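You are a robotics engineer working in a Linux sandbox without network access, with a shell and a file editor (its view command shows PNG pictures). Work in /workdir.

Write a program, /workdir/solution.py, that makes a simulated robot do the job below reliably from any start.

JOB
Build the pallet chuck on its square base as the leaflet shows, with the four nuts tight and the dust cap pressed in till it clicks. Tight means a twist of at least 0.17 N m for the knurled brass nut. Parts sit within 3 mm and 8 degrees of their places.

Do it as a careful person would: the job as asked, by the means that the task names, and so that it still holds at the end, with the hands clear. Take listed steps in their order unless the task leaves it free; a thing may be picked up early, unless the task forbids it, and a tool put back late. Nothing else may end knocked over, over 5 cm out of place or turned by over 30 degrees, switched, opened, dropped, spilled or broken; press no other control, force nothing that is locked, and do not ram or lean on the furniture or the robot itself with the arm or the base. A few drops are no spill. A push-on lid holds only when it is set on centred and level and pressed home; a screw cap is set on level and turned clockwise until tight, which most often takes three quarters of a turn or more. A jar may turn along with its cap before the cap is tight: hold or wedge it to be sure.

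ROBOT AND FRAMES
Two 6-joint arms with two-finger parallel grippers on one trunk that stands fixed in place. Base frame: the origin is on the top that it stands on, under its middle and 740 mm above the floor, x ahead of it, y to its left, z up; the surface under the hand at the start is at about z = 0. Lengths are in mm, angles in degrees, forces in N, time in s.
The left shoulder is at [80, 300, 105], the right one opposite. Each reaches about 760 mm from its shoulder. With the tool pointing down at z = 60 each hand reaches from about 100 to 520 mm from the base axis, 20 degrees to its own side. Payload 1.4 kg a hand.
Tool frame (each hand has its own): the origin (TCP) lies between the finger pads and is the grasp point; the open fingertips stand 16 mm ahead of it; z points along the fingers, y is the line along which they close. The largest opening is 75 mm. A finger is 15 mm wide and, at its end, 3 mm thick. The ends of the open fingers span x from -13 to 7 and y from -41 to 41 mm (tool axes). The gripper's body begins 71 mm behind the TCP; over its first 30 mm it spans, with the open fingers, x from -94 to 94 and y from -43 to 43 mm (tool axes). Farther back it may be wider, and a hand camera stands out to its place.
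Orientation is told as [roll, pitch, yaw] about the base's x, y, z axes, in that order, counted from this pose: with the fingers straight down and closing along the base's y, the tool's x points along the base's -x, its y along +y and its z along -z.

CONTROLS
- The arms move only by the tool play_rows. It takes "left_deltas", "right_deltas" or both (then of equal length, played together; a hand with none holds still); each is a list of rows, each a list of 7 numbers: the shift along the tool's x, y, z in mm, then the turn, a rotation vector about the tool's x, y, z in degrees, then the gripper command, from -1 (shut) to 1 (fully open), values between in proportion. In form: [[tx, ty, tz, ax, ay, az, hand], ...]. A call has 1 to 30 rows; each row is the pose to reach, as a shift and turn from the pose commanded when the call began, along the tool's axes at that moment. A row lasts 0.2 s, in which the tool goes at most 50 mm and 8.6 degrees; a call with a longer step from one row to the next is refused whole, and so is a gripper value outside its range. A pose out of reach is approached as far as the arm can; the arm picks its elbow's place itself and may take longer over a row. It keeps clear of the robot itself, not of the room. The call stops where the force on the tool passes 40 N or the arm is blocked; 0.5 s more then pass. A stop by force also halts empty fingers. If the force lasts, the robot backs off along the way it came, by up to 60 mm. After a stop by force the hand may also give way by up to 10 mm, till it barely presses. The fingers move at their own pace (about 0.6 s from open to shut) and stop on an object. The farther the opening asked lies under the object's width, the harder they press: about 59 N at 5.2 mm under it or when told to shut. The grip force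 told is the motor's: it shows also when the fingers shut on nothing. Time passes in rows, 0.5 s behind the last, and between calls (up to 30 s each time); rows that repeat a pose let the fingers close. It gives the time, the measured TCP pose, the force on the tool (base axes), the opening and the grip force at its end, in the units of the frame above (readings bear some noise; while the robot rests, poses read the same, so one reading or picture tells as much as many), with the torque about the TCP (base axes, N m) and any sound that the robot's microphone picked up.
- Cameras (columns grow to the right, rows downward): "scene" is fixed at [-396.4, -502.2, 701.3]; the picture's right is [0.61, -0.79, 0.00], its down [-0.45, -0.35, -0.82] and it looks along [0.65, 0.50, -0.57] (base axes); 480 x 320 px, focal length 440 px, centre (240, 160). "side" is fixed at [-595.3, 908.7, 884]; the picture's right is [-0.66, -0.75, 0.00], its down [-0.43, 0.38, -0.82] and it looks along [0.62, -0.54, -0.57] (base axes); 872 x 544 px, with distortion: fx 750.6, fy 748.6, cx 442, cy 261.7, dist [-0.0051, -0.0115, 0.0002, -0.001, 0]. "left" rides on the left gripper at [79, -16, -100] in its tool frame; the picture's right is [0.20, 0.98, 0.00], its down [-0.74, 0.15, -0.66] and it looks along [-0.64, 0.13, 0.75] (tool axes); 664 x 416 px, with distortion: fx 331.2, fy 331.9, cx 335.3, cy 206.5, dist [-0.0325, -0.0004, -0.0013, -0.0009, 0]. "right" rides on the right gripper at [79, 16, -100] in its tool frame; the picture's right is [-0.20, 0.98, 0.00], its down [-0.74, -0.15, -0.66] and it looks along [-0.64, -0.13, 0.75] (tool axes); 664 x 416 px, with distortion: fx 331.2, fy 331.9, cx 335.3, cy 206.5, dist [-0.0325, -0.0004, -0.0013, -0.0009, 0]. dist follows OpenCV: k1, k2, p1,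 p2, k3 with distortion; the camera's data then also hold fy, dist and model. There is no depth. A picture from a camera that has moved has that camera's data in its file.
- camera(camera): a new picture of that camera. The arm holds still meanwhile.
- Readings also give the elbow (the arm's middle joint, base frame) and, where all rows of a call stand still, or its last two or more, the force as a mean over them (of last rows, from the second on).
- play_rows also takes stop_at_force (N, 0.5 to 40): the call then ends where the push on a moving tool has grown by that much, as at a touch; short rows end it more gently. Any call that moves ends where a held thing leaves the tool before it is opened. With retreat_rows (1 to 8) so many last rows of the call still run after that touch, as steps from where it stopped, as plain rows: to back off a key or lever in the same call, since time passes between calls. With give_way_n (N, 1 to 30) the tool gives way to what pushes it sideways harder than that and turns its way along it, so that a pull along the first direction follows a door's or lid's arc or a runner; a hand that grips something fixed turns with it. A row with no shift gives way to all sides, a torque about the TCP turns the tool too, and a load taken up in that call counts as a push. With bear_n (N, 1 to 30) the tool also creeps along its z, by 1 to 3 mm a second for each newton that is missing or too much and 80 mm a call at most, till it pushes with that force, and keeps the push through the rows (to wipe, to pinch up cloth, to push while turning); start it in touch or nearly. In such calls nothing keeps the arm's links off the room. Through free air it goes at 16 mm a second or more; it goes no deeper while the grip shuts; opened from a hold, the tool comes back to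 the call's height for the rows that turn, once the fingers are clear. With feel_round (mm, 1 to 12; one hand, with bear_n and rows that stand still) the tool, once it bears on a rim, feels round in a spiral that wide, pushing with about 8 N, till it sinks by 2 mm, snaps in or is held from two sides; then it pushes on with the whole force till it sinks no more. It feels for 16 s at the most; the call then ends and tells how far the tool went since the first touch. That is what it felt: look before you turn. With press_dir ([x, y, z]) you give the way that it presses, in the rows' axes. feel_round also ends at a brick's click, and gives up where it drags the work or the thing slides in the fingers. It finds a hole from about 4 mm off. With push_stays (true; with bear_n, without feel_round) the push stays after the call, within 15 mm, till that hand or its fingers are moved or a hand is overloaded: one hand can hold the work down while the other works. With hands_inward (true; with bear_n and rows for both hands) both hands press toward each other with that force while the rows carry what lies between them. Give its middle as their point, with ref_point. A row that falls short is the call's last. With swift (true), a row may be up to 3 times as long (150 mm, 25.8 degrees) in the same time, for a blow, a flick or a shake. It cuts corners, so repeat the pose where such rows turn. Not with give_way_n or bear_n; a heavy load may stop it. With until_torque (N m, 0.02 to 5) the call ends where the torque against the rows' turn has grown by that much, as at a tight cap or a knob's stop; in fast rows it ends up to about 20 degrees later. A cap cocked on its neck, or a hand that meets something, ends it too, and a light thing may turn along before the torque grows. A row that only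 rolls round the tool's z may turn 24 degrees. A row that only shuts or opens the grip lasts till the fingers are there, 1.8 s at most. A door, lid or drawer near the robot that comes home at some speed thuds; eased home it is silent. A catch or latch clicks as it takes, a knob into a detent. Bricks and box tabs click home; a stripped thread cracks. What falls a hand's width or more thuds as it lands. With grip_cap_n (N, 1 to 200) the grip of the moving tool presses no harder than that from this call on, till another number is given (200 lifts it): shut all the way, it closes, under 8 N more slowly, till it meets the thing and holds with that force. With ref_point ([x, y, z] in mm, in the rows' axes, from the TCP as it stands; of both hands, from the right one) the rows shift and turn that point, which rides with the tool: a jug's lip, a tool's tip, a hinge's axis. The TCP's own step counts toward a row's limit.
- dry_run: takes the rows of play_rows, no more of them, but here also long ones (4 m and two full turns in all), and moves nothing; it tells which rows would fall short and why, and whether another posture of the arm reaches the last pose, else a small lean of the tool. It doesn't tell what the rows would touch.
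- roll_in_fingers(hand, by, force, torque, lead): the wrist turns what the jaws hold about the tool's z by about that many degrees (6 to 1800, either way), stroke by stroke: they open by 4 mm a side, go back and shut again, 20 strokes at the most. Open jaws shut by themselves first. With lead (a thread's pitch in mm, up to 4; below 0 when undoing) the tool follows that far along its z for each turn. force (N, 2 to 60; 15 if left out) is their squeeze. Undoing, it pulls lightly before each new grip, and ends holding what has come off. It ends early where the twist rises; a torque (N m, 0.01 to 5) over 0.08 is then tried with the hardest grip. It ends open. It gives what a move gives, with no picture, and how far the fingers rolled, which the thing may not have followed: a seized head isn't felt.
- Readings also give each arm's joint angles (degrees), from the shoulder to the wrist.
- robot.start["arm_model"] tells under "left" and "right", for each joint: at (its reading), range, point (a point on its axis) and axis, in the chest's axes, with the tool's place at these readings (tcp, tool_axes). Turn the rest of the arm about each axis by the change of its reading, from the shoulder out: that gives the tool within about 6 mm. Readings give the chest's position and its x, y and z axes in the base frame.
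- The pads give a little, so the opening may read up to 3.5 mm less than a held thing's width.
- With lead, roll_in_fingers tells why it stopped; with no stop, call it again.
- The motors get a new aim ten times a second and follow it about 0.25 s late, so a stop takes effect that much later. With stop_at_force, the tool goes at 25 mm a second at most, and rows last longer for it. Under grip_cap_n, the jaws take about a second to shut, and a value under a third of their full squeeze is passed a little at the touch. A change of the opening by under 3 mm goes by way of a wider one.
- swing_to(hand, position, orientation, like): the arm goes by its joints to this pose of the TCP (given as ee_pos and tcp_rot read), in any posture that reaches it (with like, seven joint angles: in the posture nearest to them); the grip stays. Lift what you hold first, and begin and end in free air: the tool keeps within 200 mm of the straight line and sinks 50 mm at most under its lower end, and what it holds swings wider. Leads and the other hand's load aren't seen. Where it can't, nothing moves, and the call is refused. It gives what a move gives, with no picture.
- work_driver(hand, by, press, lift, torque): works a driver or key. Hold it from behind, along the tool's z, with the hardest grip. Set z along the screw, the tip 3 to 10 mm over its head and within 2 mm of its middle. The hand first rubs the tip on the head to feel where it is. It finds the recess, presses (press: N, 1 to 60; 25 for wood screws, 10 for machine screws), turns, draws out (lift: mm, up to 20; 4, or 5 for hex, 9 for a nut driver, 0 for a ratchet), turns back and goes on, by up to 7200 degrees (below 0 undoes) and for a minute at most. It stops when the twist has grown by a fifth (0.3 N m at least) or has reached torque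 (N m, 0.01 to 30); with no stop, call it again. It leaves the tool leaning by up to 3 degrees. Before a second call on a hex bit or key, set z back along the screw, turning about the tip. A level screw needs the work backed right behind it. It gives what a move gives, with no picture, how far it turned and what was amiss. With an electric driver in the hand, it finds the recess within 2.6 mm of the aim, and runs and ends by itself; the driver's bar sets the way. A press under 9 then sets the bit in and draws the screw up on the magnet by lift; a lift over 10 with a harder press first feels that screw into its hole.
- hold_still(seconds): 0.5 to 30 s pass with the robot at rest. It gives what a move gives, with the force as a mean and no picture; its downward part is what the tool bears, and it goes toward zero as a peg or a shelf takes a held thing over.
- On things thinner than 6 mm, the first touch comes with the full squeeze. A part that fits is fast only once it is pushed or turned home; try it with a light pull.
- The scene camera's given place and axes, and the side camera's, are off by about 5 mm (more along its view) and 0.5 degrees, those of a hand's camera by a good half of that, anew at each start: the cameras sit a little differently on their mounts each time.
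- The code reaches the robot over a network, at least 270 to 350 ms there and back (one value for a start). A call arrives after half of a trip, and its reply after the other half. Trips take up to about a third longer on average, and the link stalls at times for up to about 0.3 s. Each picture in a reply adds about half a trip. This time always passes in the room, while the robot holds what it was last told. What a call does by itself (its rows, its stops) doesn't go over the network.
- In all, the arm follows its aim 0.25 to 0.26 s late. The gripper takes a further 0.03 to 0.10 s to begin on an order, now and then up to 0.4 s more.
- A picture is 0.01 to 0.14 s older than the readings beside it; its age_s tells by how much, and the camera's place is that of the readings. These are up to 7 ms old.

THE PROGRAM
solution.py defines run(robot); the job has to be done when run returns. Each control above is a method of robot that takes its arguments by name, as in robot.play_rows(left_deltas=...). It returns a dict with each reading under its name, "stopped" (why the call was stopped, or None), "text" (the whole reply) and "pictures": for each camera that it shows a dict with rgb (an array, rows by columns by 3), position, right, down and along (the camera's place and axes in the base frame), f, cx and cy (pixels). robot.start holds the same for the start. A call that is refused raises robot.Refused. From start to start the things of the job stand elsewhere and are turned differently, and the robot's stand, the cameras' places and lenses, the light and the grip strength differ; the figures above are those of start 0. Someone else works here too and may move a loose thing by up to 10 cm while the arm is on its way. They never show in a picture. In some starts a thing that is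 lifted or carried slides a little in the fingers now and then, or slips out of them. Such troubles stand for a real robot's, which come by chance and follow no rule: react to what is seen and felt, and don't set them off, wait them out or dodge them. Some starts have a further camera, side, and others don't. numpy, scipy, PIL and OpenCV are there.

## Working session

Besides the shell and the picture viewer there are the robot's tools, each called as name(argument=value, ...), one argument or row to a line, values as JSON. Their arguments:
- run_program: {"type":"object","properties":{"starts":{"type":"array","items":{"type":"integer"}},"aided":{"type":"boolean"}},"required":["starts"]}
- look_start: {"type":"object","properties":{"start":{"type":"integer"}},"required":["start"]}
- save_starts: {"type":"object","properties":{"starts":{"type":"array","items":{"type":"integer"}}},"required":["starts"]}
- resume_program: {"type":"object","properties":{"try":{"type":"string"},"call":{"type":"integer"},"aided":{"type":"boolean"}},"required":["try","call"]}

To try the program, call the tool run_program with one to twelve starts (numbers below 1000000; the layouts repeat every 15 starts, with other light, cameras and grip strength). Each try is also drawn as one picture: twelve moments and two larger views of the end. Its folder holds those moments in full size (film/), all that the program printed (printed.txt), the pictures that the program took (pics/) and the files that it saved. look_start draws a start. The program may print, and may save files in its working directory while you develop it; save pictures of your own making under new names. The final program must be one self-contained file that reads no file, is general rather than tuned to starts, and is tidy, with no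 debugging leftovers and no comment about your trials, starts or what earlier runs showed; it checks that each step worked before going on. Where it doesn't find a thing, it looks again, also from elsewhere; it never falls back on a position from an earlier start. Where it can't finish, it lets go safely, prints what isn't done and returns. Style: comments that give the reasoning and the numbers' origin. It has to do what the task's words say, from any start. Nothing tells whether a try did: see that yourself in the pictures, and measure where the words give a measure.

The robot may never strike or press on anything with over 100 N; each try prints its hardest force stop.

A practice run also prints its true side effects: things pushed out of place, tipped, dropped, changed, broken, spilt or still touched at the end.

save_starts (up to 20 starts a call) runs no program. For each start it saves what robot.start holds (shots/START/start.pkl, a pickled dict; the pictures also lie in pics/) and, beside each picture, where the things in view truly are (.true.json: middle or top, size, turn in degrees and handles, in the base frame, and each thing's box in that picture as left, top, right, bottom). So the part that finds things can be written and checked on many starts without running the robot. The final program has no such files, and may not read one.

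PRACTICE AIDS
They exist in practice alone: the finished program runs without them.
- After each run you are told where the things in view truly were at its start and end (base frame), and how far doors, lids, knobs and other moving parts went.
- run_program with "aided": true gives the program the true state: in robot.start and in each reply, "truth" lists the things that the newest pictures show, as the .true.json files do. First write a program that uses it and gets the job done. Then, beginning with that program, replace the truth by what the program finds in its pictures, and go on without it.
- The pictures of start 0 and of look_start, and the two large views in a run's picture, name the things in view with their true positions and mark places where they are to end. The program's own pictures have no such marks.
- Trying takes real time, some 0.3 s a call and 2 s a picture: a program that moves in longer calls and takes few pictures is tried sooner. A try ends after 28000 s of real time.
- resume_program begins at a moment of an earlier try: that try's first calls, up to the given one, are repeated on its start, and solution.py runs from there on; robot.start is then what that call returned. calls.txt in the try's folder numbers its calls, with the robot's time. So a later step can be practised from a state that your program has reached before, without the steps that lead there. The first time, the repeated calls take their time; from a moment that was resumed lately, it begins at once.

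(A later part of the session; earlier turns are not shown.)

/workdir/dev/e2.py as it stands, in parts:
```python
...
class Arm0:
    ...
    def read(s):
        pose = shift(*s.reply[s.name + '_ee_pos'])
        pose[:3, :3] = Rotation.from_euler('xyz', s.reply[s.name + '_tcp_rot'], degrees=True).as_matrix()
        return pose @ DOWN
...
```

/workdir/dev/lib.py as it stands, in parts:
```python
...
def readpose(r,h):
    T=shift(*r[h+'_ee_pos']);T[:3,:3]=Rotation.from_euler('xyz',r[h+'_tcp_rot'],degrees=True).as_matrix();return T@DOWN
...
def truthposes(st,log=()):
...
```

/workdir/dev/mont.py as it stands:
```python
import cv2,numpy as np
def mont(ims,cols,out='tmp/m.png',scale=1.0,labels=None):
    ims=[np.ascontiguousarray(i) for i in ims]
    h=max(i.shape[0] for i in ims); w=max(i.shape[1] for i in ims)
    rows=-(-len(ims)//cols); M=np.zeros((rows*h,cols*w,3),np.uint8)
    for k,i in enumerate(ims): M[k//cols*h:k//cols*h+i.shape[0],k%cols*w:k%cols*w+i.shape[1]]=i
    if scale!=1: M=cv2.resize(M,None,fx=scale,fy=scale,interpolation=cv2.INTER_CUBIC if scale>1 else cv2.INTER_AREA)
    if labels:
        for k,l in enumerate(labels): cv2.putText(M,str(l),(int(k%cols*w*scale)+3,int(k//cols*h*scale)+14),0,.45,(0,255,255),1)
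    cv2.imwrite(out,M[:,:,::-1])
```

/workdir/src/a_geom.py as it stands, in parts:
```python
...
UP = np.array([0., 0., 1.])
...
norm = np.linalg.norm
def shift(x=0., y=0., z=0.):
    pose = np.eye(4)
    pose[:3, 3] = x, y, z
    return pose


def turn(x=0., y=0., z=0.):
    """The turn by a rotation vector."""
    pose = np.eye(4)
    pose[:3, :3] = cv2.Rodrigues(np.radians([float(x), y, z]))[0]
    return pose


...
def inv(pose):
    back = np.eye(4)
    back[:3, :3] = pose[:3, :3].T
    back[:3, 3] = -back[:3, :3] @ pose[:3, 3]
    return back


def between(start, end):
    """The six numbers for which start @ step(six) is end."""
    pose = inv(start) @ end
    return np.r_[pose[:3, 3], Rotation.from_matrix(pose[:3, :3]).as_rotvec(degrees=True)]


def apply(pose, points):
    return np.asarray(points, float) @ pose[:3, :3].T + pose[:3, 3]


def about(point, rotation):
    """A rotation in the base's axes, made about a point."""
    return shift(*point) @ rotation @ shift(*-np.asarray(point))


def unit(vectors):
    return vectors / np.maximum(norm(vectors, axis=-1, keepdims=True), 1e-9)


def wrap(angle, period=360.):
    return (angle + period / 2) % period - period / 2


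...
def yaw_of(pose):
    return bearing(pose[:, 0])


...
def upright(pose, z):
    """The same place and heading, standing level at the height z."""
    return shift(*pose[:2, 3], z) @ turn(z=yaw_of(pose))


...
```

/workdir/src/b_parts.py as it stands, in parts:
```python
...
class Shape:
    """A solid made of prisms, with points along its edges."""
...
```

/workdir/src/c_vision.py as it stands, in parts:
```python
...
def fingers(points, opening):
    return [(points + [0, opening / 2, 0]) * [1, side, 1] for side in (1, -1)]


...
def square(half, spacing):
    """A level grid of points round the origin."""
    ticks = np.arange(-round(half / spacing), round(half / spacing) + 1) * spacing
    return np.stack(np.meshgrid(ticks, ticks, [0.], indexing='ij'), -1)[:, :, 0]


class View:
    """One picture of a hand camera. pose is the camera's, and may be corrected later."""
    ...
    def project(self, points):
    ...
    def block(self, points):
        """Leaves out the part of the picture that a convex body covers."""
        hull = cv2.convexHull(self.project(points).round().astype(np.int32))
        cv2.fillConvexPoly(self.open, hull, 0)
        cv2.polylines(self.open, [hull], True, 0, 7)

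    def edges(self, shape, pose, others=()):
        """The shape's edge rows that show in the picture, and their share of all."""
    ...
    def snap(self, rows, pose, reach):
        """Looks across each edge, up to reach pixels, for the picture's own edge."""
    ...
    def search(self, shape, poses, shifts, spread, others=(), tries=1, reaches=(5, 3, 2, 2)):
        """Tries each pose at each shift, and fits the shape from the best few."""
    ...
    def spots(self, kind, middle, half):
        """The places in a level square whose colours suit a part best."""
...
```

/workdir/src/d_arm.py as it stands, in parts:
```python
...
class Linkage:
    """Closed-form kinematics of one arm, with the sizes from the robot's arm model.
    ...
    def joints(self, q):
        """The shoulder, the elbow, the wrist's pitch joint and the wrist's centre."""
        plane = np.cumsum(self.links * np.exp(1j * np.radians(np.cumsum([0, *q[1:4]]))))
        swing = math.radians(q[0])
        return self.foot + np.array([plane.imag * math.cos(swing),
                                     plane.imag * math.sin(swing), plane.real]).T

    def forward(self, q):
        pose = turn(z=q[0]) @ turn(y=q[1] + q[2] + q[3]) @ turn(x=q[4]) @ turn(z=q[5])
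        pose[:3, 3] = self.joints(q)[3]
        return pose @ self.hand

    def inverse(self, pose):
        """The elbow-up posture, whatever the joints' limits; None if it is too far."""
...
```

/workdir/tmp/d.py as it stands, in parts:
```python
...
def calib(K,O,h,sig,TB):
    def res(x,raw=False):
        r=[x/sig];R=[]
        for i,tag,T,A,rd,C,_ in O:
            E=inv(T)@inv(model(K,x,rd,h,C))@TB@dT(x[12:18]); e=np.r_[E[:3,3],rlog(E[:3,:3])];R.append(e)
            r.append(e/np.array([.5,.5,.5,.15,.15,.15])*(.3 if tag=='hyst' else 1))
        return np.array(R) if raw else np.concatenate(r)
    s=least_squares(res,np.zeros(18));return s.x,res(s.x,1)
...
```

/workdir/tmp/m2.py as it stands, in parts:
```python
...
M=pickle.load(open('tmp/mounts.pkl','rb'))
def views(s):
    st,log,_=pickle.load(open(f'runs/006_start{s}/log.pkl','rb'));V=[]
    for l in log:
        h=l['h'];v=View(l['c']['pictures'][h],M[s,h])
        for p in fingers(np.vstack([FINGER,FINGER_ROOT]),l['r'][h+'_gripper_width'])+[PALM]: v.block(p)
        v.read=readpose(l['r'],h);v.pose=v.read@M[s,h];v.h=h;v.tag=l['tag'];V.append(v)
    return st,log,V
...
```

```bash
cd /workdir && cat > tmp/m3.py <<'E'
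exec(open('tmp/m2.py').read().split('def rough_base')[0])
S=[0,2,5,6,7,8,9,10,11,12,13,14]
GROUPS=dict(off=[3]*6,tcp=[1.5]*3,rot=[.4]*3,flex=[1]*5,gain=[1]*6,link=[3]*3,foot=[3,3,3,.3,.3],back=[.3]*6,quad=[1]*6)
IDX={};n=0
for k,v in GROUPS.items(): IDX[k]=slice(n,n+len(v));n+=len(v)
N=n
def sig(names):
    s=np.full(N,1e-4)
    for k in names: s[IDX[k]]=GROUPS[k]
    return s
class Cam:
    def __init__(c,L,mount,read,sign):
        c.L,c.mount,c.read,c.sign=L,mount,read,sign;c.q=q=L.inverse(read);J=L.joints(q);c.J=J
        u=turn(z=q[0])[:3,0];com=apply(read,[-30,0,-100]);r=J@u;rc=com@u
        ax=(turn(z=q[0])@turn(y=q[1]+q[2]+q[3]))[:3,0]
        c.lever=np.array([((r[1]-r[0])+(r[2]-r[0])+(rc-r[0]))/900,((r[2]-r[1])+(rc-r[1]))/500,(rc-r[2])/140,np.cross(com-J[3],-UP)@ax/66,np.cross(com-J[3],-UP)@-read[:3,2]/14])
    def pose(c,x):
        d=x[IDX['off']]+x[IDX['gain']]*c.q/90+x[IDX['back']]*c.sign+x[IDX['quad']]*(c.q/90)**2;d[1:]+=x[IDX['flex']]*c.lever
        T=c.L.forward(c.q+d);T[:3,3]+=x[IDX['link']]@unit(np.diff(c.J,axis=0));f=x[IDX['foot']]
        return shift(*f[:3])@about(c.L.foot,turn(f[3],f[4]))@T@shift(*x[IDX['tcp']])@turn(*x[IDX['rot']])@c.mount
def twist(D): return np.c_[D[:,:3,3],np.degrees(np.c_[D[:,2,1]-D[:,1,2],D[:,0,2]-D[:,2,0],D[:,1,0]-D[:,0,1]]/2)].T
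def bundle(cams,things,X,sg,its=4,noise=(.7,.15)):
    for it in range(its):
        C={i:c.pose(X[c.k]) for i,c in cams.items()};D={i:np.array([c.pose(X[c.k]+d*.01) if s>1e-3 else C[i] for d,s in zip(np.eye(N),sg)]) for i,c in cams.items()}
        H=np.diag(np.tile(sg,2)**-2.);g=H@X.ravel();R=[];cost=g@X.ravel()
        for t in things:
            h=np.zeros((2*N+3,)*2);h[-1,-1]=1e-3;b=np.zeros(2*N+3)
            for i,P,W in t['obs']:
                T=C[i]@P;goal=t['pose'] if t['kind'].period else t['pose']@turn(z=yaw_of(T)-yaw_of(t['pose']))
                if t['kind'].period: dy=yaw_of(T)-yaw_of(goal);goal=goal@turn(z=dy-wrap(dy,t['kind'].period))
                e=between(goal,T);J=np.zeros((6,2*N+3));k=cams[i].k
                J[:,k*N:k*N+N]=twist(inv(T)@D[i]@P)/.01;J[0,-3]=J[1,-2]=-1;J[:2,-3:-1]=-goal[:2,:2].T;J[5,-1]=-1
                d=norm(P[:3,3]);cov=np.linalg.inv(W+np.eye(6)*1e-4)+np.diag([noise[0]**2+(d*noise[1]/57)**2]*3+[noise[1]**2*4]*3)
                if not t['kind'].period: cov[5,5]+=1e4
                w=np.linalg.inv(cov);m=e@w@e;cost+=9*np.log1p(m/9);w/=1+m/9;h+=J.T@w@J;b+=J.T@w@e;R.append((t['kind'].name,i,m,e))
            t['s']=np.linalg.solve(h[-3:,-3:],np.c_[h[-3:,:-3],b[-3:]]);H+=h[:-3,:-3]-h[:-3,-3:]@t['s'][:,:-1];g+=b[:-3]-h[:-3,-3:]@t['s'][:,-1]
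        dx=-np.linalg.solve(H,g);X=X+dx.reshape(2,N)
        for t in things: d=-t['s']@np.r_[dx,1];t['pose']=shift(*d[:2])@t['pose']@turn(z=d[2])
    return X,R,cost,np.linalg.slogdet(H*np.outer(np.tile(sg,2),np.tile(sg,2)))[1]
def detect(v,kind,slack=1.):
    out=[]
    for spot,like in v.spots(kind,np.r_[v.pose[:2,3]+unit(v.pose[:2,2])*170,kind.rests],350):
        far=norm(spot-v.pose[:3,3])
        if far>560: continue
        poses=[shift(*spot)@turn(z=y) for y in (np.arange(0,kind.period,15 if kind is KEY else 6) if kind.period else [0])]
        f=v.search(kind.shape,poses,square(5+kind.shape.radius/8,1.25).reshape(-1,3),(5,5,(1+far/200)*slack,.4*slack,.4*slack,8),tries=2 if kind.period else 1,reaches=(3,2,2))
        out.append((f,like,far))
    return out
def job(s):
    st,log,V=views(s);rough=pickle.load(open('tmp/rough.pkl','rb'))[s];t0=time.time()
    L={h:Linkage(st['arm_model'][h],st['chest position']) for h in('left','right')};cams={};last={h:L[h].inverse(readpose(st,h)) for h in L};sn={h:np.zeros(6) for h in L}
    for i,v in enumerate(V):
        q=L[v.h].inverse(v.read);sn[v.h]=np.clip(sn[v.h]+(q-last[v.h])/.15,-1,1);last[v.h]=q
        cams[i]=Cam(L[v.h],M[s,v.h],v.read,sn[v.h]);cams[i].k=int(v.h=='right')
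    obs=[(i,inv(V[i].pose)@f.pose,f.weight) for i,f,*_ in rough if f.score>.6 and f.shown>.55]
    base=dict(kind=BASE,obs=obs,pose=upright(V[obs[0][0]].pose@obs[0][1],0))
    X,R,*_=bundle(cams,[base],np.zeros((2,N)),sig(['off','tcp','rot','flex']),3,(10,2))
    X,R,*_=bundle(cams,[base],X,sig(['off','tcp','rot','flex']))
    D=[]
    for i,v in enumerate(V):
        v.pose=cams[i].pose(X[cams[i].k])
        for k in KINDS: D+=[(i,k.name,inv(v.pose)@f.pose,f,like,far) for f,like,far in detect(v,k)]
    TB=truthposes(st)[0][1]
    print(s,round(time.time()-t0),len(D),(base['pose']-TB)[:2,3],np.array([r[3] for r in R]).std(0),flush=True)
    return cams,X,D,[(k.name,T) for k,T in truthposes(st,log)]
if __name__=='__main__':
    from multiprocessing import Pool
    pickle.dump(dict(zip(S,Pool(2).map(job,S,1))),open('tmp/dets.pkl','wb'))
E
export OMP_NUM_THREADS=1 OPENBLAS_NUM_THREADS=1; time python tmp/m3.py
cat > tmp/m4.py <<'E'
exec(open('tmp/m3.py').read().split("if __name__")[0])
A=pickle.load(open('tmp/dets.pkl','rb'))
for k in KINDS:
    T=[];F=[];best=[];cnt=0
    for s,(cams,X,D,tr) in A.items():
        P=[t[:2,3] for n,t in tr if n==k.name];cnt+=len(P);b=[[] for p in P]
        for i,n,_,f,like,far in D:
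            if n!=k.name: continue
            d=[norm(f.pose[:2,3]-p) for p in P]
            if d and min(d)<14: T.append((f.score,like,f.shown,min(d)));b[np.argmin(d)].append(f.score*(f.shown>.5))
            elif f.shown>.5: F.append((round(f.score,2),round(float(like),2),s,i,min((round(norm(f.pose[:2,3]-t[:2,3])),n) for n,t in tr)))
        best+=[(round(max(x,default=0),2),s) for x in b]
    print(k.name,cnt,len(T),np.percentile(T,[10,50],axis=0).T.ravel() if T else '','worst',sorted(best)[:5]);print('    false',len(F),sorted(F)[::-1][:5])
E
python tmp/m4.py
```

```text
2 45 854 [ 6.19 -1.8 ] [0.32 0.38 0.75 0.2  0.21 0.05]
0 46 837 [-0.38 -2.21] [0.38 0.39 0.47 0.14 0.19 0.07]
6 48 801 [ 5.9  -2.98] [0.34 0.4  0.89 0.23 0.14 0.09]
5 51 862 [ 2.06 -8.86] [0.29 0.29 0.61 0.14 0.17 0.09]
7 38 854 [-8.67  1.98] [0.23 0.32 0.32 0.14 0.06 0.11]
8 53 856 [-9.74  1.26] [0.32 0.29 0.53 0.12 0.16 0.09]
9 44 875 [4.09 9.3 ] [0.45 0.33 0.45 0.1  0.16 0.08]
10 51 818 [-10.12   4.35] [0.62 0.51 0.34 0.2  0.16 0.11]
11 43 866 [-12.69 -14.45] [0.66 0.57 0.58 0.09 0.14 0.09]
12 54 881 [ 9.7  -7.45] [0.33 0.44 0.54 0.23 0.35 0.25]
13 50 906 [-1.47 -0.25] [0.44 0.23 0.78 0.25 0.17 0.14]
14 44 870 [20.05  2.85] [0.66 0.54 0.8  0.17 0.18 0.1 ]
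base 12 157 [0.65 0.74 0.53 0.95 0.42 0.74 2.23 9.1 ] worst [(0, 11), (0, 14), (0.79, 7), (0.79, 13), (0.8, 2)]
    false 258 [(0.85, 1.0, 11, 22, (19, 'base')), (0.77, 0.97, 14, 11, (21, 'base')), (0.77, 0.96, 14, 13, (20, 'base')), (0.76, 1.0, 14, 12, (20, 'base')), (0.76, 0.95, 11, 11, (19, 'base'))]
cover 12 120 [0.81 0.85 0.61 0.86 0.47 0.92 2.69 7.69] worst [(0, 11), (0, 14), (0.86, 2), (0.86, 5), (0.86, 8)]
    false 211 [(0.88, 0.86, 9, 28, (15, 'cover')), (0.88, 0.84, 12, 25, (15, 'cover')), (0.88, 0.57, 12, 24, (14, 'cover')), (0.87, 0.9, 12, 29, (14, 'cover')), (0.87, 0.9, 9, 27, (15, 'cover'))]
seal 12 72 [0.79 0.81 0.95 1.   0.5  0.86 2.62 9.5 ] worst [(0, 10), (0, 14), (0.8, 12), (0.82, 7), (0.83, 5)]
    false 86 [(0.86, 1.0, 14, 6, (14, 'seal')), (0.86, 1.0, 14, 6, (14, 'seal')), (0.83, 1.0, 14, 7, (15, 'seal')), (0.83, 1.0, 10, 4, (17, 'seal')), (0.82, 1.0, 12, 30, (21, 'seal'))]
barrel 12 113 [0.72 0.82 0.76 1.   0.46 0.79 1.75 9.93] worst [(0, 14), (0.82, 7), (0.82, 11), (0.86, 12), (0.91, 9)]
    false 1116 [(0.94, 1.0, 11, 29, (14, 'barrel')), (0.94, 1.0, 11, 29, (14, 'barrel')), (0.89, 1.0, 14, 9, (18, 'barrel')), (0.88, 1.0, 14, 14, (20, 'barrel')), (0.88, 1.0, 12, 10, (15, 'barrel'))]
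piston 12 53 [ 0.55  0.66  0.77  0.99  0.38  1.    2.75 10.21] worst [(0, 12), (0, 14), (0.56, 5), (0.59, 9), (0.63, 11)]
    false 1071 [(0.8, 1.0, 14, 6, (14, 'piston')), (0.77, 1.0, 10, 6, (14, 'piston')), (0.77, 1.0, 9, 9, (22, 'piston')), (0.77, 1.0, 9, 7, (18, 'piston')), (0.75, 1.0, 11, 9, (17, 'piston'))]
dust cap 0 0  worst []
    false 330 [(0.83, 0.99, 13, 17, (110, 'nut')), (0.83, 0.99, 0, 1, (186, 'key block')), (0.75, 0.97, 5, 22, (93, 'key block')), (0.75, 0.95, 8, 11, (94, 'spring')), (0.75, 0.89, 8, 10, (94, 'spring'))]
ball cage 12 54 [0.67 0.74 0.59 0.73 0.55 1.   4.6  8.  ] worst [(0, 10), (0, 11), (0.69, 0), (0.73, 14), (0.75, 6)]
    false 63 [(0.86, 0.97, 12, 9, (14, 'ball cage')), (0.81, 0.96, 11, 10, (20, 'ball cage')), (0.8, 0.89, 12, 8, (17, 'ball cage')), (0.8, 0.82, 14, 5, (15, 'ball cage')), (0.79, 0.56, 11, 15, (21, 'ball cage'))]
nut 7 50 [0.63 0.75 0.68 0.98 0.73 1.   2.68 9.77] worst [(0, 14), (0.76, 10), (0.81, 13), (0.85, 12), (0.86, 0)]
    false 1480 [(0.91, 1.0, 9, 30, (65, 'spring')), (0.91, 1.0, 6, 8, (131, 'base')), (0.9, 1.0, 14, 30, (48, 'spring')), (0.9, 1.0, 7, 29, (65, 'spring')), (0.89, 1.0, 13, 30, (51, 'spring'))]
spring 72 484 [0.57 0.75 0.67 0.75 0.81 1.   2.3  7.57] worst [(0, 10), (0, 11), (0, 12), (0.0, 12), (0, 12)]
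    false 1065 [(0.9, 0.93, 11, 30, (15, 'spring')), (0.87, 0.94, 14, 31, (20, 'spring')), (0.87, 0.9, 14, 11, (21, 'spring')), (0.86, 0.9, 12, 27, (14, 'spring')), (0.85, 0.82, 14, 31, (19, 'spring'))]
key block 48 397 [0.48 0.59 0.98 1.   0.71 1.   3.3  7.67] worst [(0, 9), (0, 11), (0, 11), (0, 11), (0, 11)]
    false 1998 [(0.81, 1.0, 14, 21, (19, 'key block')), (0.76, 1.0, 9, 21, (14, 'key block')), (0.74, 1.0, 12, 22, (15, 'key block')), (0.74, 1.0, 9, 19, (15, 'key block')), (0.73, 1.0, 9, 21, (16, 'key block'))]
real	5m4.581s
user	9m3.483s
sys	0m31.097s
```

```bash
cd /workdir && cat > tmp/m5.py <<'E'
exec(open('tmp/m3.py').read().split("if __name__")[0])
A=pickle.load(open('tmp/dets.pkl','rb'));KN={k.name:k for k in KINDS}
def things(s):
    cams,X,D,tr=A[s];T=[]
    for i,n,P,f,like,far in sorted(D,key=lambda d:-d[3].score):
        k=KN[n]
        if f.score<.62 or f.shown<.6 or like<.6 or k in(CAP,): continue
        t=[t for t in T if norm(t['pose'][:2,3]-f.pose[:2,3])<k.shape.radius+t['kind'].shape.radius*.7+8]
        if not t: t=[dict(kind=k,pose=upright(f.pose,k.rests),obs=[])];T+=t
        for t in t:
          if t['kind'] is k and norm(t['pose'][:2,3]-f.pose[:2,3])<15 and i not in [o[0] for o in t['obs']]: t['obs'].append((i,P,f.weight))
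    return [t for t in T if len(t['obs'])>1]
B=['off','tcp','rot']
MODELS=[B,B+['flex'],B+['gain'],B+['link'],B+['foot'],B+['back'],B+['flex','back'],B+['flex','back','gain'],B+['flex','back','link'],B+['flex','back','foot'],list(GROUPS)]
def job(s):
    cams,X0,D,tr=A[s];T=things(s);out=[]
    for m in MODELS:
        X,R,c,ld=bundle(cams,T,X0*(sig(m)>.01),sig(m),4,(.3,.06));out.append((c,ld,len(R),X,norm([t for t in T if t['kind'] is BASE][0]['pose'][:2,3]-tr[0][1][:2,3]),R))
    return out
if __name__=='__main__':
    from multiprocessing import Pool
    O=Pool(2).map(job,S,1);pickle.dump(O,open('tmp/models.pkl','wb'))
    for j,m in enumerate(MODELS): print(m[3:],np.round([o[j][0]/o[j][2] for o in O],1),round(np.mean([o[j][0]+o[j][1] for o in O])),round(np.mean([o[j][4] for o in O]),1))
    X=np.array([o[-1][3] for o in O])
    for k in GROUPS: print(k,X[:,0,IDX[k]].mean(0),X[:,1,IDX[k]].mean(0),X[:,:,IDX[k]].std(0).mean(0))
    for k in KINDS:
        E=np.array([r[3] for o in O for r in o[-1][5] if r[0]==k.name])
        if len(E): print(k.name,len(E),np.median(E,0),np.median(abs(E),0)*1.5)
E
export OMP_NUM_THREADS=1 OPENBLAS_NUM_THREADS=1; time python tmp/m5.py
```

```text
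[] [3.  4.5 2.9 5.3 2.9 3.4 3.1 4.6 4.8 4.6 5.  4.9] 631 11.6
['flex'] [2.1 4.3 2.3 4.1 2.2 2.6 2.8 3.6 4.4 3.7 3.9 4. ] 564 11.0
['gain'] [2.3 3.8 2.3 4.1 2.5 2.8 2.7 3.7 4.3 3.7 4.  4. ] 578 12.0
['link'] [2.5 4.2 2.6 4.3 2.6 3.  2.9 4.  4.4 4.  4.2 4.2] 583 11.3
['foot'] [2.1 2.5 2.3 2.5 2.4 2.6 2.5 2.4 3.4 3.1 2.7 2.6] 470 11.3
['back'] [2.5 3.7 2.1 4.6 2.4 2.7 2.5 3.9 3.9 3.8 3.8 3.7] 599 11.6
['flex', 'back'] [1.9 3.4 1.8 3.5 1.7 2.2 2.2 3.1 3.5 2.9 2.9 2.8] 547 11.2
['flex', 'back', 'gain'] [1.8 3.1 1.7 3.3 1.7 2.1 2.2 3.  3.3 2.7 2.8 2.5] 552 11.7
['flex', 'back', 'link'] [1.9 3.2 1.8 3.3 1.7 2.1 2.1 3.  3.2 2.7 2.9 2.8] 543 11.4
['flex', 'back', 'foot'] [1.5 1.9 1.4 1.9 1.6 1.9 1.7 1.6 2.5 2.1 1.8 1.6] 458 10.8
['flex', 'gain', 'link', 'foot', 'back', 'quad'] [1.4 1.7 1.3 1.7 1.5 1.7 1.6 1.5 2.2 1.8 1.6 1.5] 486 11.1
off [-0.28 -0.13  0.18 -0.21 -0.37  0.63] [-0.11  0.32 -0.09  0.51 -0.05  0.33] [1.44 0.58 0.92 2.02 1.2  2.23]
tcp [ 0.22 -0.34 -0.6 ] [-0.15  0.46 -0.18] [0.33 0.35 0.5 ]
rot [-0.1   0.07  0.01] [ 0.15  0.06 -0.03] [0.16 0.19 0.04]
flex [ 0.19  0.02  0.35  0.67 -0.08] [0.12 0.18 0.42 0.45 0.05] [0.17 0.17 0.41 0.22 0.43]
gain [-0.    0.12 -0.11  0.31 -0.41 -0.05] [-0.04  0.   -0.14  0.11 -0.53  0.05] [0.26 0.13 0.25 0.27 0.33 0.2 ]
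link [0.46 0.21 0.44] [ 0.65 -0.95  0.19] [1.03 1.23 0.49]
foot [-0.28  0.58 -0.92  0.16 -0.47] [ 0.09 -0.4  -0.37 -0.17 -0.53] [0.54 1.37 0.83 0.11 0.23]
back [-0.08  0.    0.01  0.01  0.02 -0.01] [-0.12 -0.03 -0.02  0.    0.01 -0.06] [0.05 0.04 0.03 0.02 0.03 0.05]
quad [ 0.01 -0.06  0.01 -0.03 -0.05 -0.01] [ 0.03  0.12  0.21 -0.01 -0.2  -0.09] [0.21 0.31 0.37 0.03 0.21 0.14]
base 111 [-0.02  0.02  0.7  -0.01 -0.01  0.  ] [0.32 0.3  1.06 0.15 0.19 0.07]
cover 117 [-0.01 -0.08 -0.27 -0.02  0.02 -0.01] [0.29 0.29 0.44 0.08 0.11 0.06]
seal 58 [ 0.08 -0.09  0.3  -0.01 -0.16 -0.  ] [0.34 0.29 0.66 0.13 0.25 0.  ]
barrel 107 [ 0.46  0.48 -1.22  0.11 -0.21  0.  ] [1.11 1.17 1.98 0.27 0.35 0.  ]
piston 57 [ 0.9   0.48 -1.87 -0.09 -0.41 -0.  ] [1.83 1.07 3.07 0.27 0.65 0.  ]
ball cage 62 [-0.13 -0.22  0.26 -0.04 -0.18 -0.  ] [0.73 0.85 1.2  0.21 0.28 0.  ]
nut 333 [ 0.12 -0.05  0.47  0.09 -0.13  0.  ] [0.69 1.02 1.64 0.24 0.21 0.  ]
spring 513 [ 0.05 -0.1   1.07  0.04 -0.12 -0.  ] [0.85 0.92 1.7  0.21 0.2  0.  ]
key block 93 [-0.09  0.14 -0.53 -0.04 -0.08  0.06] [0.76 1.21 1.6  0.24 0.24 1.51]
real	0m21.179s
user	0m41.336s
sys	0m0.103s
```

```bash
cd /workdir && cat > tmp/m6.py <<'E'
exec(open('tmp/m5.py').read().split("def job")[0].split("\n",1)[0]); exec(open('tmp/m5.py').read().split("def job")[0].split("\n",1)[1])
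GROUPS['foot']=[6,6,6,1,1]
def job(s):
    cams,X0,D,tr=A[s];T=things(s);m=B+['flex','back','foot']
    X,R,c,ld=bundle(cams,T,X0*(sig(m)>.01),sig(m),5,(.3,.06))
    P=[];Q=[]
    for t in T:
        c_=[p[:2,3] for n,p in tr if n==t['kind'].name and norm(p[:2,3]-t['pose'][:2,3])<28]
        if len(c_)==1: P.append(complex(*t['pose'][:2,3]));Q.append(complex(*c_[0]))
    P=np.array(P);Q=np.array(Q);co=np.linalg.lstsq(np.c_[P,np.ones(len(P))],Q,rcond=None)[0]
    print(s,round(c/len(R),1),'scale %.4f rot %.2f'%(abs(co[0]),np.degrees(np.angle(co[0]))),np.round(co[1],1),'res %.1f'%np.median(abs(P*co[0]+co[1]-Q)),X[0,IDX['foot']],X[1,IDX['foot']],X[:,0])
    return X,T
if __name__=='__main__':
    from multiprocessing import Pool
    O=Pool(2).map(job,S,1);X=np.array([o[0] for o in O]);pickle.dump({s:(o[0],[(t['kind'].name,t['pose']) for t in o[1]]) for s,o in zip(S,O)},open('tmp/calib.pkl','wb'))
    for k in GROUPS: print(k,X[:,0,IDX[k]].mean(0),X[:,1,IDX[k]].mean(0),X[:,:,IDX[k]].std(0).mean(0))
    st=pickle.load(open('shots/0/start.pkl','rb'));print(st['arm_model']['left'])
E
export OMP_NUM_THREADS=1 OPENBLAS_NUM_THREADS=1; time python tmp/m6.py
```

```text
0 1.4 scale 1.0003 rot 0.18 (2.9+1.3j) res 0.4 [-1.16  2.32 -2.48  0.18 -0.15] [-0.78 -0.42  0.04  0.12 -0.72] [0.59 0.01]
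6 1.7 scale 1.0006 rot 0.17 (-1.4+2.7j) res 0.6 [ 0.34  2.55 -2.56  0.18 -0.63] [-1.76 -2.53 -2.73 -0.16 -1.07] [ 0.27 -0.74]
8 1.8 scale 0.9989 rot -0.00 (11.8+0.9j) res 0.4 [ 0.54 -0.09 -2.79  0.17 -0.12] [-1.22 -0.6  -0.81 -0.09 -0.74] [0.02 0.03]
10 1.4 scale 0.9992 rot -0.24 (11.5+2.3j) res 0.5 [ 1.52  0.02 -2.64  0.27 -0.78] [ 0.37 -2.32 -3.92  0.   -0.87] [0.3  0.25]
11 2.4 scale 0.9990 rot 2.85 (7.3-4.3j) res 0.6 [-3.45 -1.57  5.46  0.08 -0.67] [ 1.63  1.82 -3.15 -0.22 -1.09] [-3.17 -3.71]
13 1.7 scale 1.0004 rot 0.22 (5.7+1.5j) res 0.5 [-0.67  0.84 -2.29  0.31 -0.75] [-1.72 -1.21 -1.4  -0.02 -0.94] [0.01 0.1 ]
2 1.8 scale 0.9998 rot 0.65 (-1.9-1.1j) res 0.6 [-1.55 -0.81 -1.41  0.05 -1.03] [-2.1   2.16  1.96 -0.16 -0.77] [-0.78 -0.98]
5 1.4 scale 1.0005 rot 0.70 (3.9+4.3j) res 0.4 [-5.38 -1.46 -1.38  0.12 -0.33] [-1.95 -0.67  2.94 -0.19 -0.31] [-0.55 -0.43]
7 1.5 scale 1.0071 rot -1.41 (12+1.8j) res 4.9 [ 0.    0.11 -3.77 -0.21 -1.  ] [ 2.37 -0.94 -4.69 -0.09 -0.23] [1.34 2.16]
9 1.7 scale 0.9971 rot -2.50 (2.7+1.4j) res 0.4 [-1.76  0.46 -1.55  0.07 -0.74] [ 4.39  3.22 -3.06  0.17 -0.84] [2.09 2.74]
12 2.1 scale 1.0005 rot 1.43 (-4.4-1.4j) res 0.5 [ 1.73  1.99  0.    0.17 -0.55] [ 5.39  1.37 -4.16  0.05 -0.5 ] [-1.48 -1.25]
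14 1.5 scale 0.9980 rot -0.21 (-17.1-0.6j) res 0.5 [-1.14  2.62  1.03 -0.06 -0.19] [ 0.02 -3.65  0.53 -0.36 -0.82] [-0.06 -0.06]
off [-0.12 -0.01  0.01 -0.22 -0.39  0.65] [-0.16  0.25 -0.44  0.67  0.    0.34] [1.42 0.46 0.92 2.34 1.19 2.23]
tcp [ 0.26 -0.43 -0.82] [ 0.01  0.34 -0.47] [0.35 0.25 0.61]
rot [-0.07  0.11  0.01] [ 0.1   0.12 -0.02] [0.15 0.22 0.04]
flex [ 0.31  0.1   0.61  0.82 -0.05] [ 0.35  0.45  0.62  0.71 -0.13] [0.17 0.28 0.4  0.24 0.39]
gain [-0. -0. -0. -0. -0. -0.] [0. 0. 0. 0. 0. 0.] [0. 0. 0. 0. 0. 0.]
link [-0. -0. -0.] [0. 0. 0.] [0. 0. 0.]
foot [-0.92  0.58 -1.2   0.11 -0.58] [ 0.39 -0.31 -1.54 -0.08 -0.74] [2.19 1.71 2.37 0.14 0.28]
back [-0.08  0.01  0.02  0.    0.02 -0.  ] [-0.11 -0.01 -0.    0.    0.   -0.04] [0.04 0.04 0.03 0.02 0.04 0.04]
quad [-0. -0. -0. -0. -0. -0.] [0. 0. 0. 0. 0. 0.] [0. 0. 0. 0. 0. 0.]
{'at': [0.35, 25.78, 0.0, 75.74, 79.8, 89.77, 0.32], 'range': [[-148.0, 173.0], [-88.0, 118.0], [0.0, 0.0], [2.0, 175.0], [-88.0, 88.0], [2.0, 178.0], [-118.0, 118.0]], 'point': [[60.0, 300.0, -40.9], [80.0, 299.9, 0.0], [80.0, 299.9, 0.0], [194.8, 299.1, 237.8], [446.8, 297.6, 247.6], [484.6, 297.4, 172.7], [444.3, 297.5, 138.4]], 'axis': [[0.0, 0.0, -1.0], [0.0061, 1.0, 0.0], [0.0, 0.0, 0.0], [0.0061, 1.0, 0.0], [0.0061, 1.0, 0.0], [0.9997, -0.0061, -0.023], [0.023, 0.0039, 0.9997]], 'slides': [False, False, False, False, False, False, False], 'tcp': [397.3, 297.0, 8.4], 'tool_axes': [[-0.9997, 0.0006, 0.023], [0.0005, 1.0, -0.0039], [-0.023, -0.0039, -0.9997]]}
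real	0m3.322s
user	0m6.056s
sys	0m0.067s
```

```bash
cd /workdir && python - <<'E'
s=open('tmp/m6.py').read()
s=s.replace("GROUPS['foot']=[6,6,6,1,1]","GROUPS['foot']=[15,8,8,1,1];GROUPS['off']=[.7,1.5,1.5,3,3,3]")
a=s.index("    print(s,round(c/len(R),1)");b=s.index("    return X,T")
s=s[:a]+'''    st=pickle.load(open(f'shots/{s}/start.pkl','rb'));G=shift(co[1].real,co[1].imag)@turn(z=np.degrees(np.angle(co[0])));o=[]
    for k,h in enumerate(('left','right')):
        r=readpose(st,h);cm=Cam(cams[k].L,np.eye(4),r,np.zeros(6));o.append((G@cm.pose(X[k])-r)[:3,3].round(1))
    print(s,round(c/len(R),1),'rot %.2f'%np.degrees(np.angle(co[0])),np.round(co[1],1),*o,X[:,3].round(1),st['chest position'],np.round(st['chest axes'][0],3))
'''+s[b:]
s=s[:s.index("    st=pickle.load(open('shots/0")]
open('tmp/m6.py','w').write(s)
E
python tmp/m6.py
```

```text
2 1.8 rot -0.11 (5-0.4j) [ 0.8 -0.   0.5] [0.6 0.1 0.3] [-2.1 -1.2] [0.0, 0.1, 105.0] [1. 0. 0.]
5 1.4 rot 0.18 (19.3+5.6j) [-0.7 -1.5  1.5] [-1.1 -1.4  2. ] [-0.9  0.6] [0.1, -0.2, 105.1] [1. 0. 0.]
7 1.6 rot -0.51 (-3.6+3.8j) [-16.9  -0.7   0.6] [-2.3  5.6  1.4] [1.6 3. ] [-0.0, -0.0, 105.0] [1. 0. 0.]
9 1.7 rot -0.57 (-6.8-2.8j) [2.1 0.  2.9] [ 1.4 -0.5  0.5] [ 3.2 -1.2] [-0.1, 0.1, 105.1] [1. 0. 0.]
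11 2.4 rot -0.36 (12.2-0.9j) [-0.8 -1.1  0.8] [0.7 0.1 1.9] [-4.   4.2] [0.1, 0.0, 104.9] [1. 0. 0.]
13 1.7 rot 0.30 (12.1+1.6j) [-0.7 -1.4  2.1] [0.2 0.4 1. ] [1.1 0.9] [0.0, 0.3, 104.9] [1. 0. 0.]
0 1.4 rot 0.43 (7.2+0.2j) [ 0.1 -0.9  1.2] [0.3 1.1 0.6] [ 0.9 -0.2] [-0.1, -0.1, 105.0] [1. 0. 0.]
6 1.7 rot 0.02 (2.4+2.9j) [ 0.5 -1.3  0.4] [0.4 0.9 0.1] [-0.6 -0.6] [0.1, 0.0, 105.0] [1. 0. 0.]
8 1.8 rot 0.07 (13.6+1.1j) [ 1.  -0.6  1.4] [-0.6  0.9  2.3] [2.9 1.9] [-0.0, 0.0, 105.1] [1. 0. 0.]
10 1.4 rot 0.04 (6.7+3j) [ 1.1 -0.6  1.9] [0.7 0.1 0.5] [3.  2.4] [0.1, 0.1, 104.9] [1. 0. 0.]
12 2.1 rot 0.13 (-18.8-1j) [-0.  -0.5 -1.5] [-0.3  1.3  0.5] [-3.   2.4] [0.0, 0.0, 105.0] [1. 0. 0.]
14 1.5 rot -0.30 (-14.1-0.1j) [0.8 1.7 1. ] [ 1.5  1.6 -0.6] [-3.9 -4.4] [-0.0, -0.1, 105.0] [1. 0. 0.]
off [ 0.06  0.06 -0.07 -0.15 -0.38  0.65] [-0.03  0.22 -0.32  0.64  0.    0.34] [0.25 0.33 0.55 2.39 1.19 2.23]
tcp [ 0.24 -0.43 -0.85] [ 0.01  0.34 -0.51] [0.37 0.25 0.61]
rot [-0.07  0.11  0.01] [ 0.1   0.12 -0.02] [0.15 0.22 0.04]
flex [ 0.29  0.08  0.61  0.82 -0.06] [ 0.37  0.37  0.63  0.7  -0.12] [0.2  0.28 0.41 0.24 0.39]
gain [0. 0. 0. 0. 0. 0.] [0. 0. 0. 0. 0. 0.] [0. 0. 0. 0. 0. 0.]
link [0. 0. 0.] [0. 0. 0.] [0. 0. 0.]
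foot [-3.89  0.66 -1.42  0.12 -0.58] [ 1.3   0.12 -1.46 -0.08 -0.74] [11.5   2.32  2.66  0.14  0.28]
back [-0.08  0.01  0.02  0.    0.02  0.  ] [-0.11 -0.01 -0.    0.    0.   -0.04] [0.04 0.04 0.03 0.02 0.04 0.04]
quad [0. 0. 0. 0. 0. 0.] [0. 0. 0. 0. 0. 0.] [0. 0. 0. 0. 0. 0.]
```

```bash
cd /workdir
cat > tmp/m7.py <<'E'
exec(open('tmp/m3.py').read().split("if __name__")[0])
A=pickle.load(open('tmp/dets.pkl','rb'));KN={k.name:k for k in KINDS};CB=pickle.load(open('tmp/calib.pkl','rb'))
out={k.name:[] for k in KINDS}
for s in S:
    st,log,_=pickle.load(open(f'runs/006_start{s}/log.pkl','rb'));cams,X0,D,tr=A[s];X,T=CB[s]
    c=max((d for d in D if d[1]=='dust cap'),key=lambda d:d[3].score*d[4]);T=T+[('dust cap',upright(cams[c[0]].pose(X[cams[c[0]].k])@c[2],0))]
    for j,(n,P) in enumerate(T):
        for i in {d[0] for d in D if d[1]==n and d[3].shown>.6 and norm((cams[d[0]].pose(X[cams[d[0]].k])@d[2]-P)[:2,3])<12}:
            C=cams[i].pose(X[cams[i].k]);l=log[i];out[n].append((norm((C-P)[:3,3]),s,j,i,C,P))
pickle.dump(out,open('tmp/seen.pkl','wb'))
E
python tmp/m7.py; cat > tmp/m8.py <<'E'
exec(open('dev/lib.py').read())
import functools
M=pickle.load(open('tmp/mounts.pkl','rb'));out=pickle.load(open('tmp/seen.pkl','rb'))
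@functools.cache
def LOG(s): return pickle.load(open(f'runs/006_start{s}/log.pkl','rb'))[1]
def view(s,i,C):
    l=LOG(s)[i];h=l['h'];v=View(l['c']['pictures'][h],M[s,h])
    for p in fingers(np.vstack([FINGER,FINGER_ROOT]),l['r'][h+'_gripper_width'])+[PALM]: v.block(p)
    v.pose=C;v.colours=None;return v
if __name__=='__main__':
  ims=[]
  for k in(PISTON,CAP,BARREL):
    L=sorted(out[k.name],key=lambda o:o[0]);L=L[:3]+L[len(L)//2::len(L)//6][:3]
    for d,s,j,i,C,P in L:
        v=view(s,i,C);sc=d/331*130/k.shape.radius;c=v.project(apply(P,[0,0,12]))
        ims.append(cv2.warpAffine(v.rgb,np.array([[-sc,0,160+c[0]*sc],[0,-sc,160+c[1]*sc]]),(320,320),flags=cv2.INTER_CUBIC))
  mont(ims,6,scale=.9)
E
python tmp/m8.py
```

```text
(no output)
```

View /workdir/tmp/m.png

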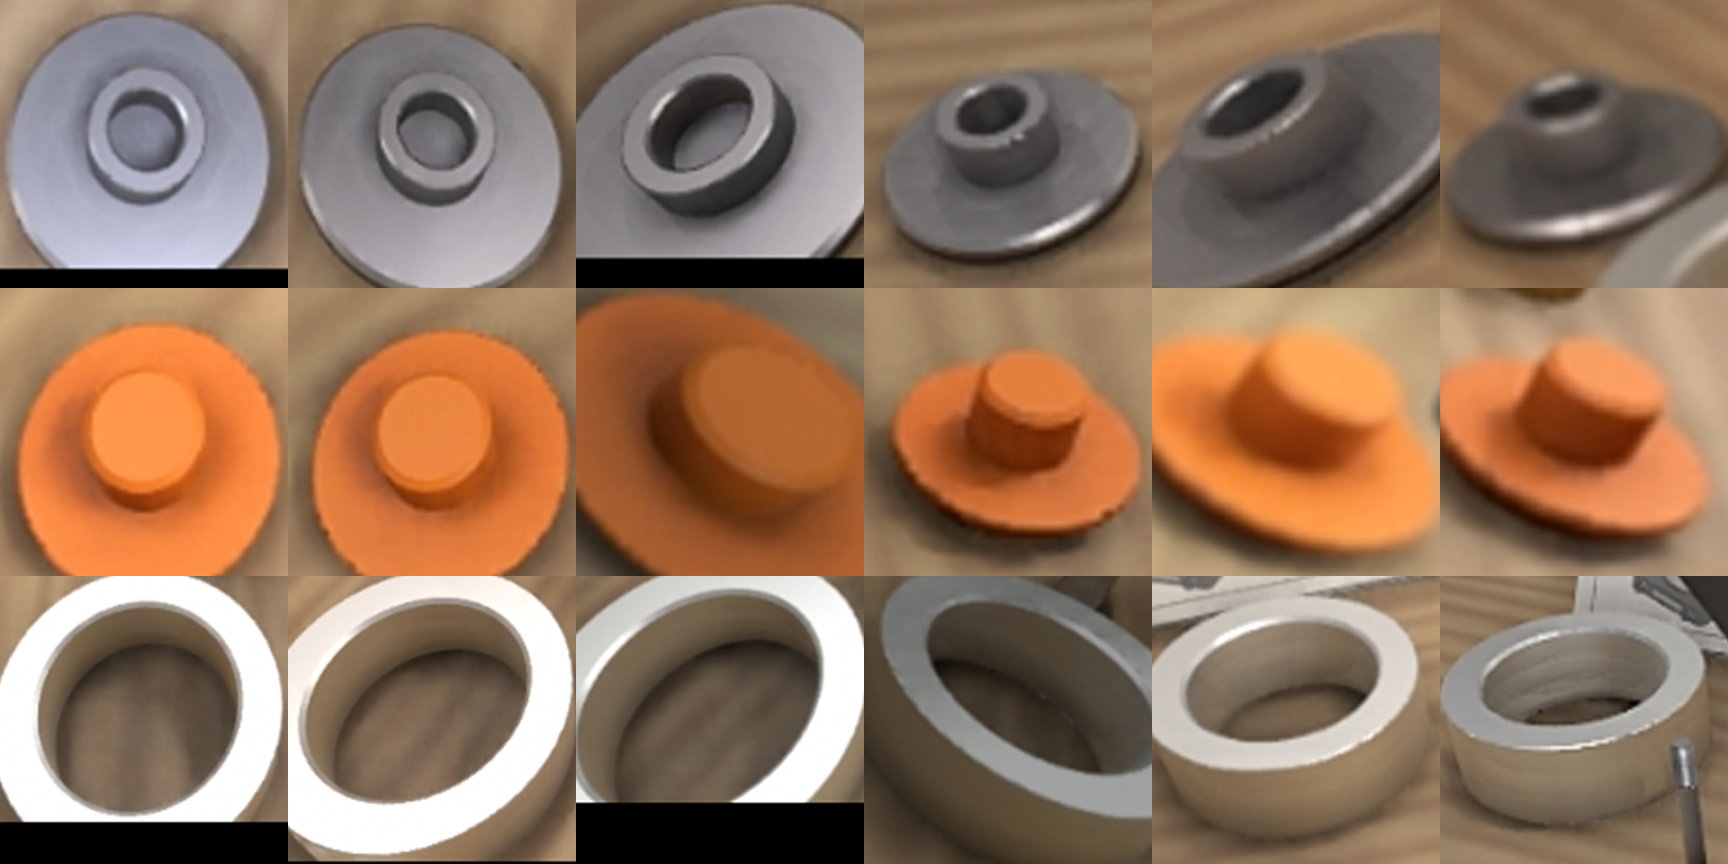

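```bash
cd /workdir && cat > tmp/m9.py <<'E'
exec(open('tmp/m8.py').read().split("if __name__")[0])
def refine(k,prisms,groups=None,n=45):
    L=sorted(out[k.name],key=lambda o:o[0]);L=[o for o in L if o[0]<430]
    keys=list({o[1:3]:0 for o in L});keys=sorted(keys,key=lambda q:-sum(o[1:3]==q for o in L))[:14];L=[o for o in L if o[1:3] in keys][:80]
    V=[view(s,i,C) for d,s,j,i,C,P in L];PO={o[1:3]:o[5].copy() for o in L};keys=list(PO);dv=np.zeros((len(L),3))
    groups=groups or list(range(len(prisms)));G=max(groups)+1;x=np.zeros((G,3,2));NP=x.size;sh=Shape(*prisms)
    for reach in(4,4,3,3,2,2,2):
        H=np.diag([.05]*NP+[.01]*2*len(keys)+[6]*3*len(L));g=np.r_[x.ravel()*.05,np.zeros(2*len(keys)),6*dv.ravel()];res=[]
        for m,(v,o) in enumerate(zip(V,L)):
            P=shift(*dv[m])@PO[o[1:3]];rows=v.edges(sh,P)[0].copy();gi=np.zeros(len(rows),int)
            if len(rows)<5: continue
            nr=np.zeros((len(rows),3))
            for p,gr in zip(prisms,groups):
                u=rows[:,:2]-[p.x,p.y];on=(abs((np.maximum(abs(u[:,0])-p.a,abs(u[:,1])-p.b) if p.b else norm(u,axis=1)-p.a))<1e-3)
                gi[on]=gr*3+np.where(rows[on,5]==1,2,np.where(rows[on,6]<1,1,0));nr[on,:2]=(np.sign(u)*(abs(u)>[p.a-.01,p.b-.01]) if p.b else unit(u))[on]
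            xx=x.reshape(-1,2)[gi];rows[:,:3]+=nr*xx[:,:1]+UP*xx[:,1:];rows[:,6]=1
            found,across,trust=v.snap(rows,P,reach);W=apply(P,rows[:,:3]);f=lambda d:((v.project(W+d)-found)*across).sum(1);r=f(0)
            J=np.zeros((len(r),len(g)));a=np.arange(len(r));J[a,gi*2]=(f(nr@P[:3,:3].T*.1)-r)*10;J[a,gi*2+1]=(f(UP*.1)-r)*10
            D=np.array([(f(d*.1)-r)*10 for d in np.eye(3)]).T;j=NP+2*keys.index(o[1:3]);J[:,j:j+2]=D[:,:2];j=NP+2*len(keys)+3*m;J[:,j:j+3]=D
            w=trust/(1+(r/(.4+reach/4))**2)**1;H+=J.T*w@J;g+=J.T@(w*r);res.append(np.c_[gi,r,trust])
        d=-np.linalg.solve(H,g)*1.3;x+=d[:NP].reshape(x.shape);dv+=d[NP+2*len(keys):].reshape(-1,3)
        for j,q in enumerate(keys): PO[q][:2,3]+=d[NP+2*j:NP+2*j+2]
    res=np.vstack(res);print(k.name,len(L))
    for gr in range(G):
        p=prisms[groups.index(gr)];o='  '
        for j,(nm,z) in enumerate((('top',p.high),('low',p.low),('side',0))):
            r=res[res[:,0]==gr*3+j]
            if len(r)>20: o+=' | %s r%.2f z%.2f (med %.2fpx t%.1f)'%(nm,p.a+x[gr,j,0],z+x[gr,j,1],np.median(abs(r[:,1])),r[:,2].mean())
        print(o)
refine(BASE,BASE.shape.prisms,[0,1]+[2]*6+[3]*4);refine(COVER,COVER.shape.prisms,[0,1,2]+[3]*4+[4]*4)
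for k in KINDS[2:]: refine(k,k.shape.prisms)
E
time python tmp/m9.py
```

```text
base 80
   | top r64.69 z22.10 (med 0.30px t1.0) | low r64.88 z2.45 (med 0.29px t0.9)
   | top r33.44 z32.01 (med 0.08px t1.0) | low r31.45 z17.48 (med 0.99px t0.7) | side r33.22 z-0.01 (med 0.19px t1.0)
   | top r6.67 z31.99 (med 0.08px t1.0) | low r9.99 z13.75 (med 1.23px t0.4)
   | top r1.90 z81.46 (med 0.30px t1.0) | low r2.91 z22.25 (med 0.18px t0.8) | side r2.94 z-0.01 (med 0.21px t0.9)
cover 80
   | top r64.98 z10.21 (med 0.09px t1.0) | low r64.35 z-1.16 (med 0.33px t1.0)
   | top r28.70 z24.79 (med 0.14px t1.0) | low r29.09 z10.21 (med 0.21px t0.8) | side r28.15 z0.01 (med 0.60px t0.9)
   | top r21.90 z24.30 (med 0.40px t1.0) | low r21.27 z-0.00 (med 0.11px t0.9)
   | top r3.62 z10.09 (med 0.09px t1.0) | low r-3.71 z10.25 (med 0.09px t1.0)
   | top r10.39 z10.07 (med 0.10px t1.0) | low r11.43 z2.89 (med 0.46px t0.9)
seal 39
   | top r48.92 z4.42 (med 0.22px t1.0) | low r48.84 z4.17 (med 0.20px t1.0) | side r48.78 z-0.00 (med 0.20px t1.0)
   | top r34.64 z3.75 (med 0.33px t1.0) | low r34.71 z3.55 (med 0.34px t1.0)
barrel 80
   | top r48.75 z33.93 (med 0.17px t1.0) | low r48.40 z1.27 (med 0.74px t0.7) | side r48.52 z-0.02 (med 0.43px t0.9)
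   | top r34.38 z32.50 (med 0.28px t1.0) | low r34.50 z1.75 (med 0.19px t0.9)
piston 53
   | top r32.88 z8.28 (med 0.57px t1.0) | low r30.22 z-1.52 (med 0.78px t0.9) | side r31.80 z-0.06 (med 0.37px t1.0)
   | top r13.64 z24.60 (med 0.33px t1.0) | low r13.90 z9.55 (med 0.35px t0.9) | side r13.27 z0.04 (med 0.94px t0.9)
   | top r9.38 z24.46 (med 0.38px t1.0) | low r11.18 z4.80 (med 1.12px t0.7)
dust cap 31
   | low r24.39 z8.69 (med 0.10px t1.0)
   | top r24.71 z9.25 (med 0.17px t1.0) | low r24.56 z8.92 (med 0.12px t1.0) | side r24.58 z0.00 (med 0.12px t1.0)
   | top r10.41 z24.47 (med 0.77px t0.9) | low r10.75 z10.09 (med 0.34px t0.8) | side r10.72 z0.02 (med 0.63px t0.9)
ball cage 45
   | top r19.81 z17.97 (med 0.38px t1.0) | low r20.05 z0.80 (med 0.20px t0.9) | side r19.40 z0.03 (med 0.63px t1.0)
   | top r15.00 z17.15 (med 0.42px t1.0) | low r15.35 z0.07 (med 0.48px t0.7)
nut 80
   | top r10.61 z13.91 (med 0.23px t1.0) | low r11.08 z0.57 (med 0.17px t1.0) | side r10.14 z0.03 (med 0.54px t1.0)
   | top r3.92 z13.88 (med 0.20px t1.0) | low r4.97 z-4.04 (med 1.04px t0.8)
spring 80
   | top r3.89 z25.15 (med 0.12px t1.0) | low r6.05 z-0.08 (med 0.37px t1.0) | side r6.02 z-0.05 (med 0.33px t1.0)
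   | top r3.89 z25.15 (med 0.12px t1.0) | low r4.73 z-4.92 (med 1.01px t0.8)
key block 80
   | top r9.34 z26.46 (med 0.27px t1.0) | low r9.90 z0.53 (med 0.25px t0.9) | side r9.79 z0.03 (med 0.33px t0.8)
real	0m25.848s
user	0m35.654s
sys	0m0.987s
```

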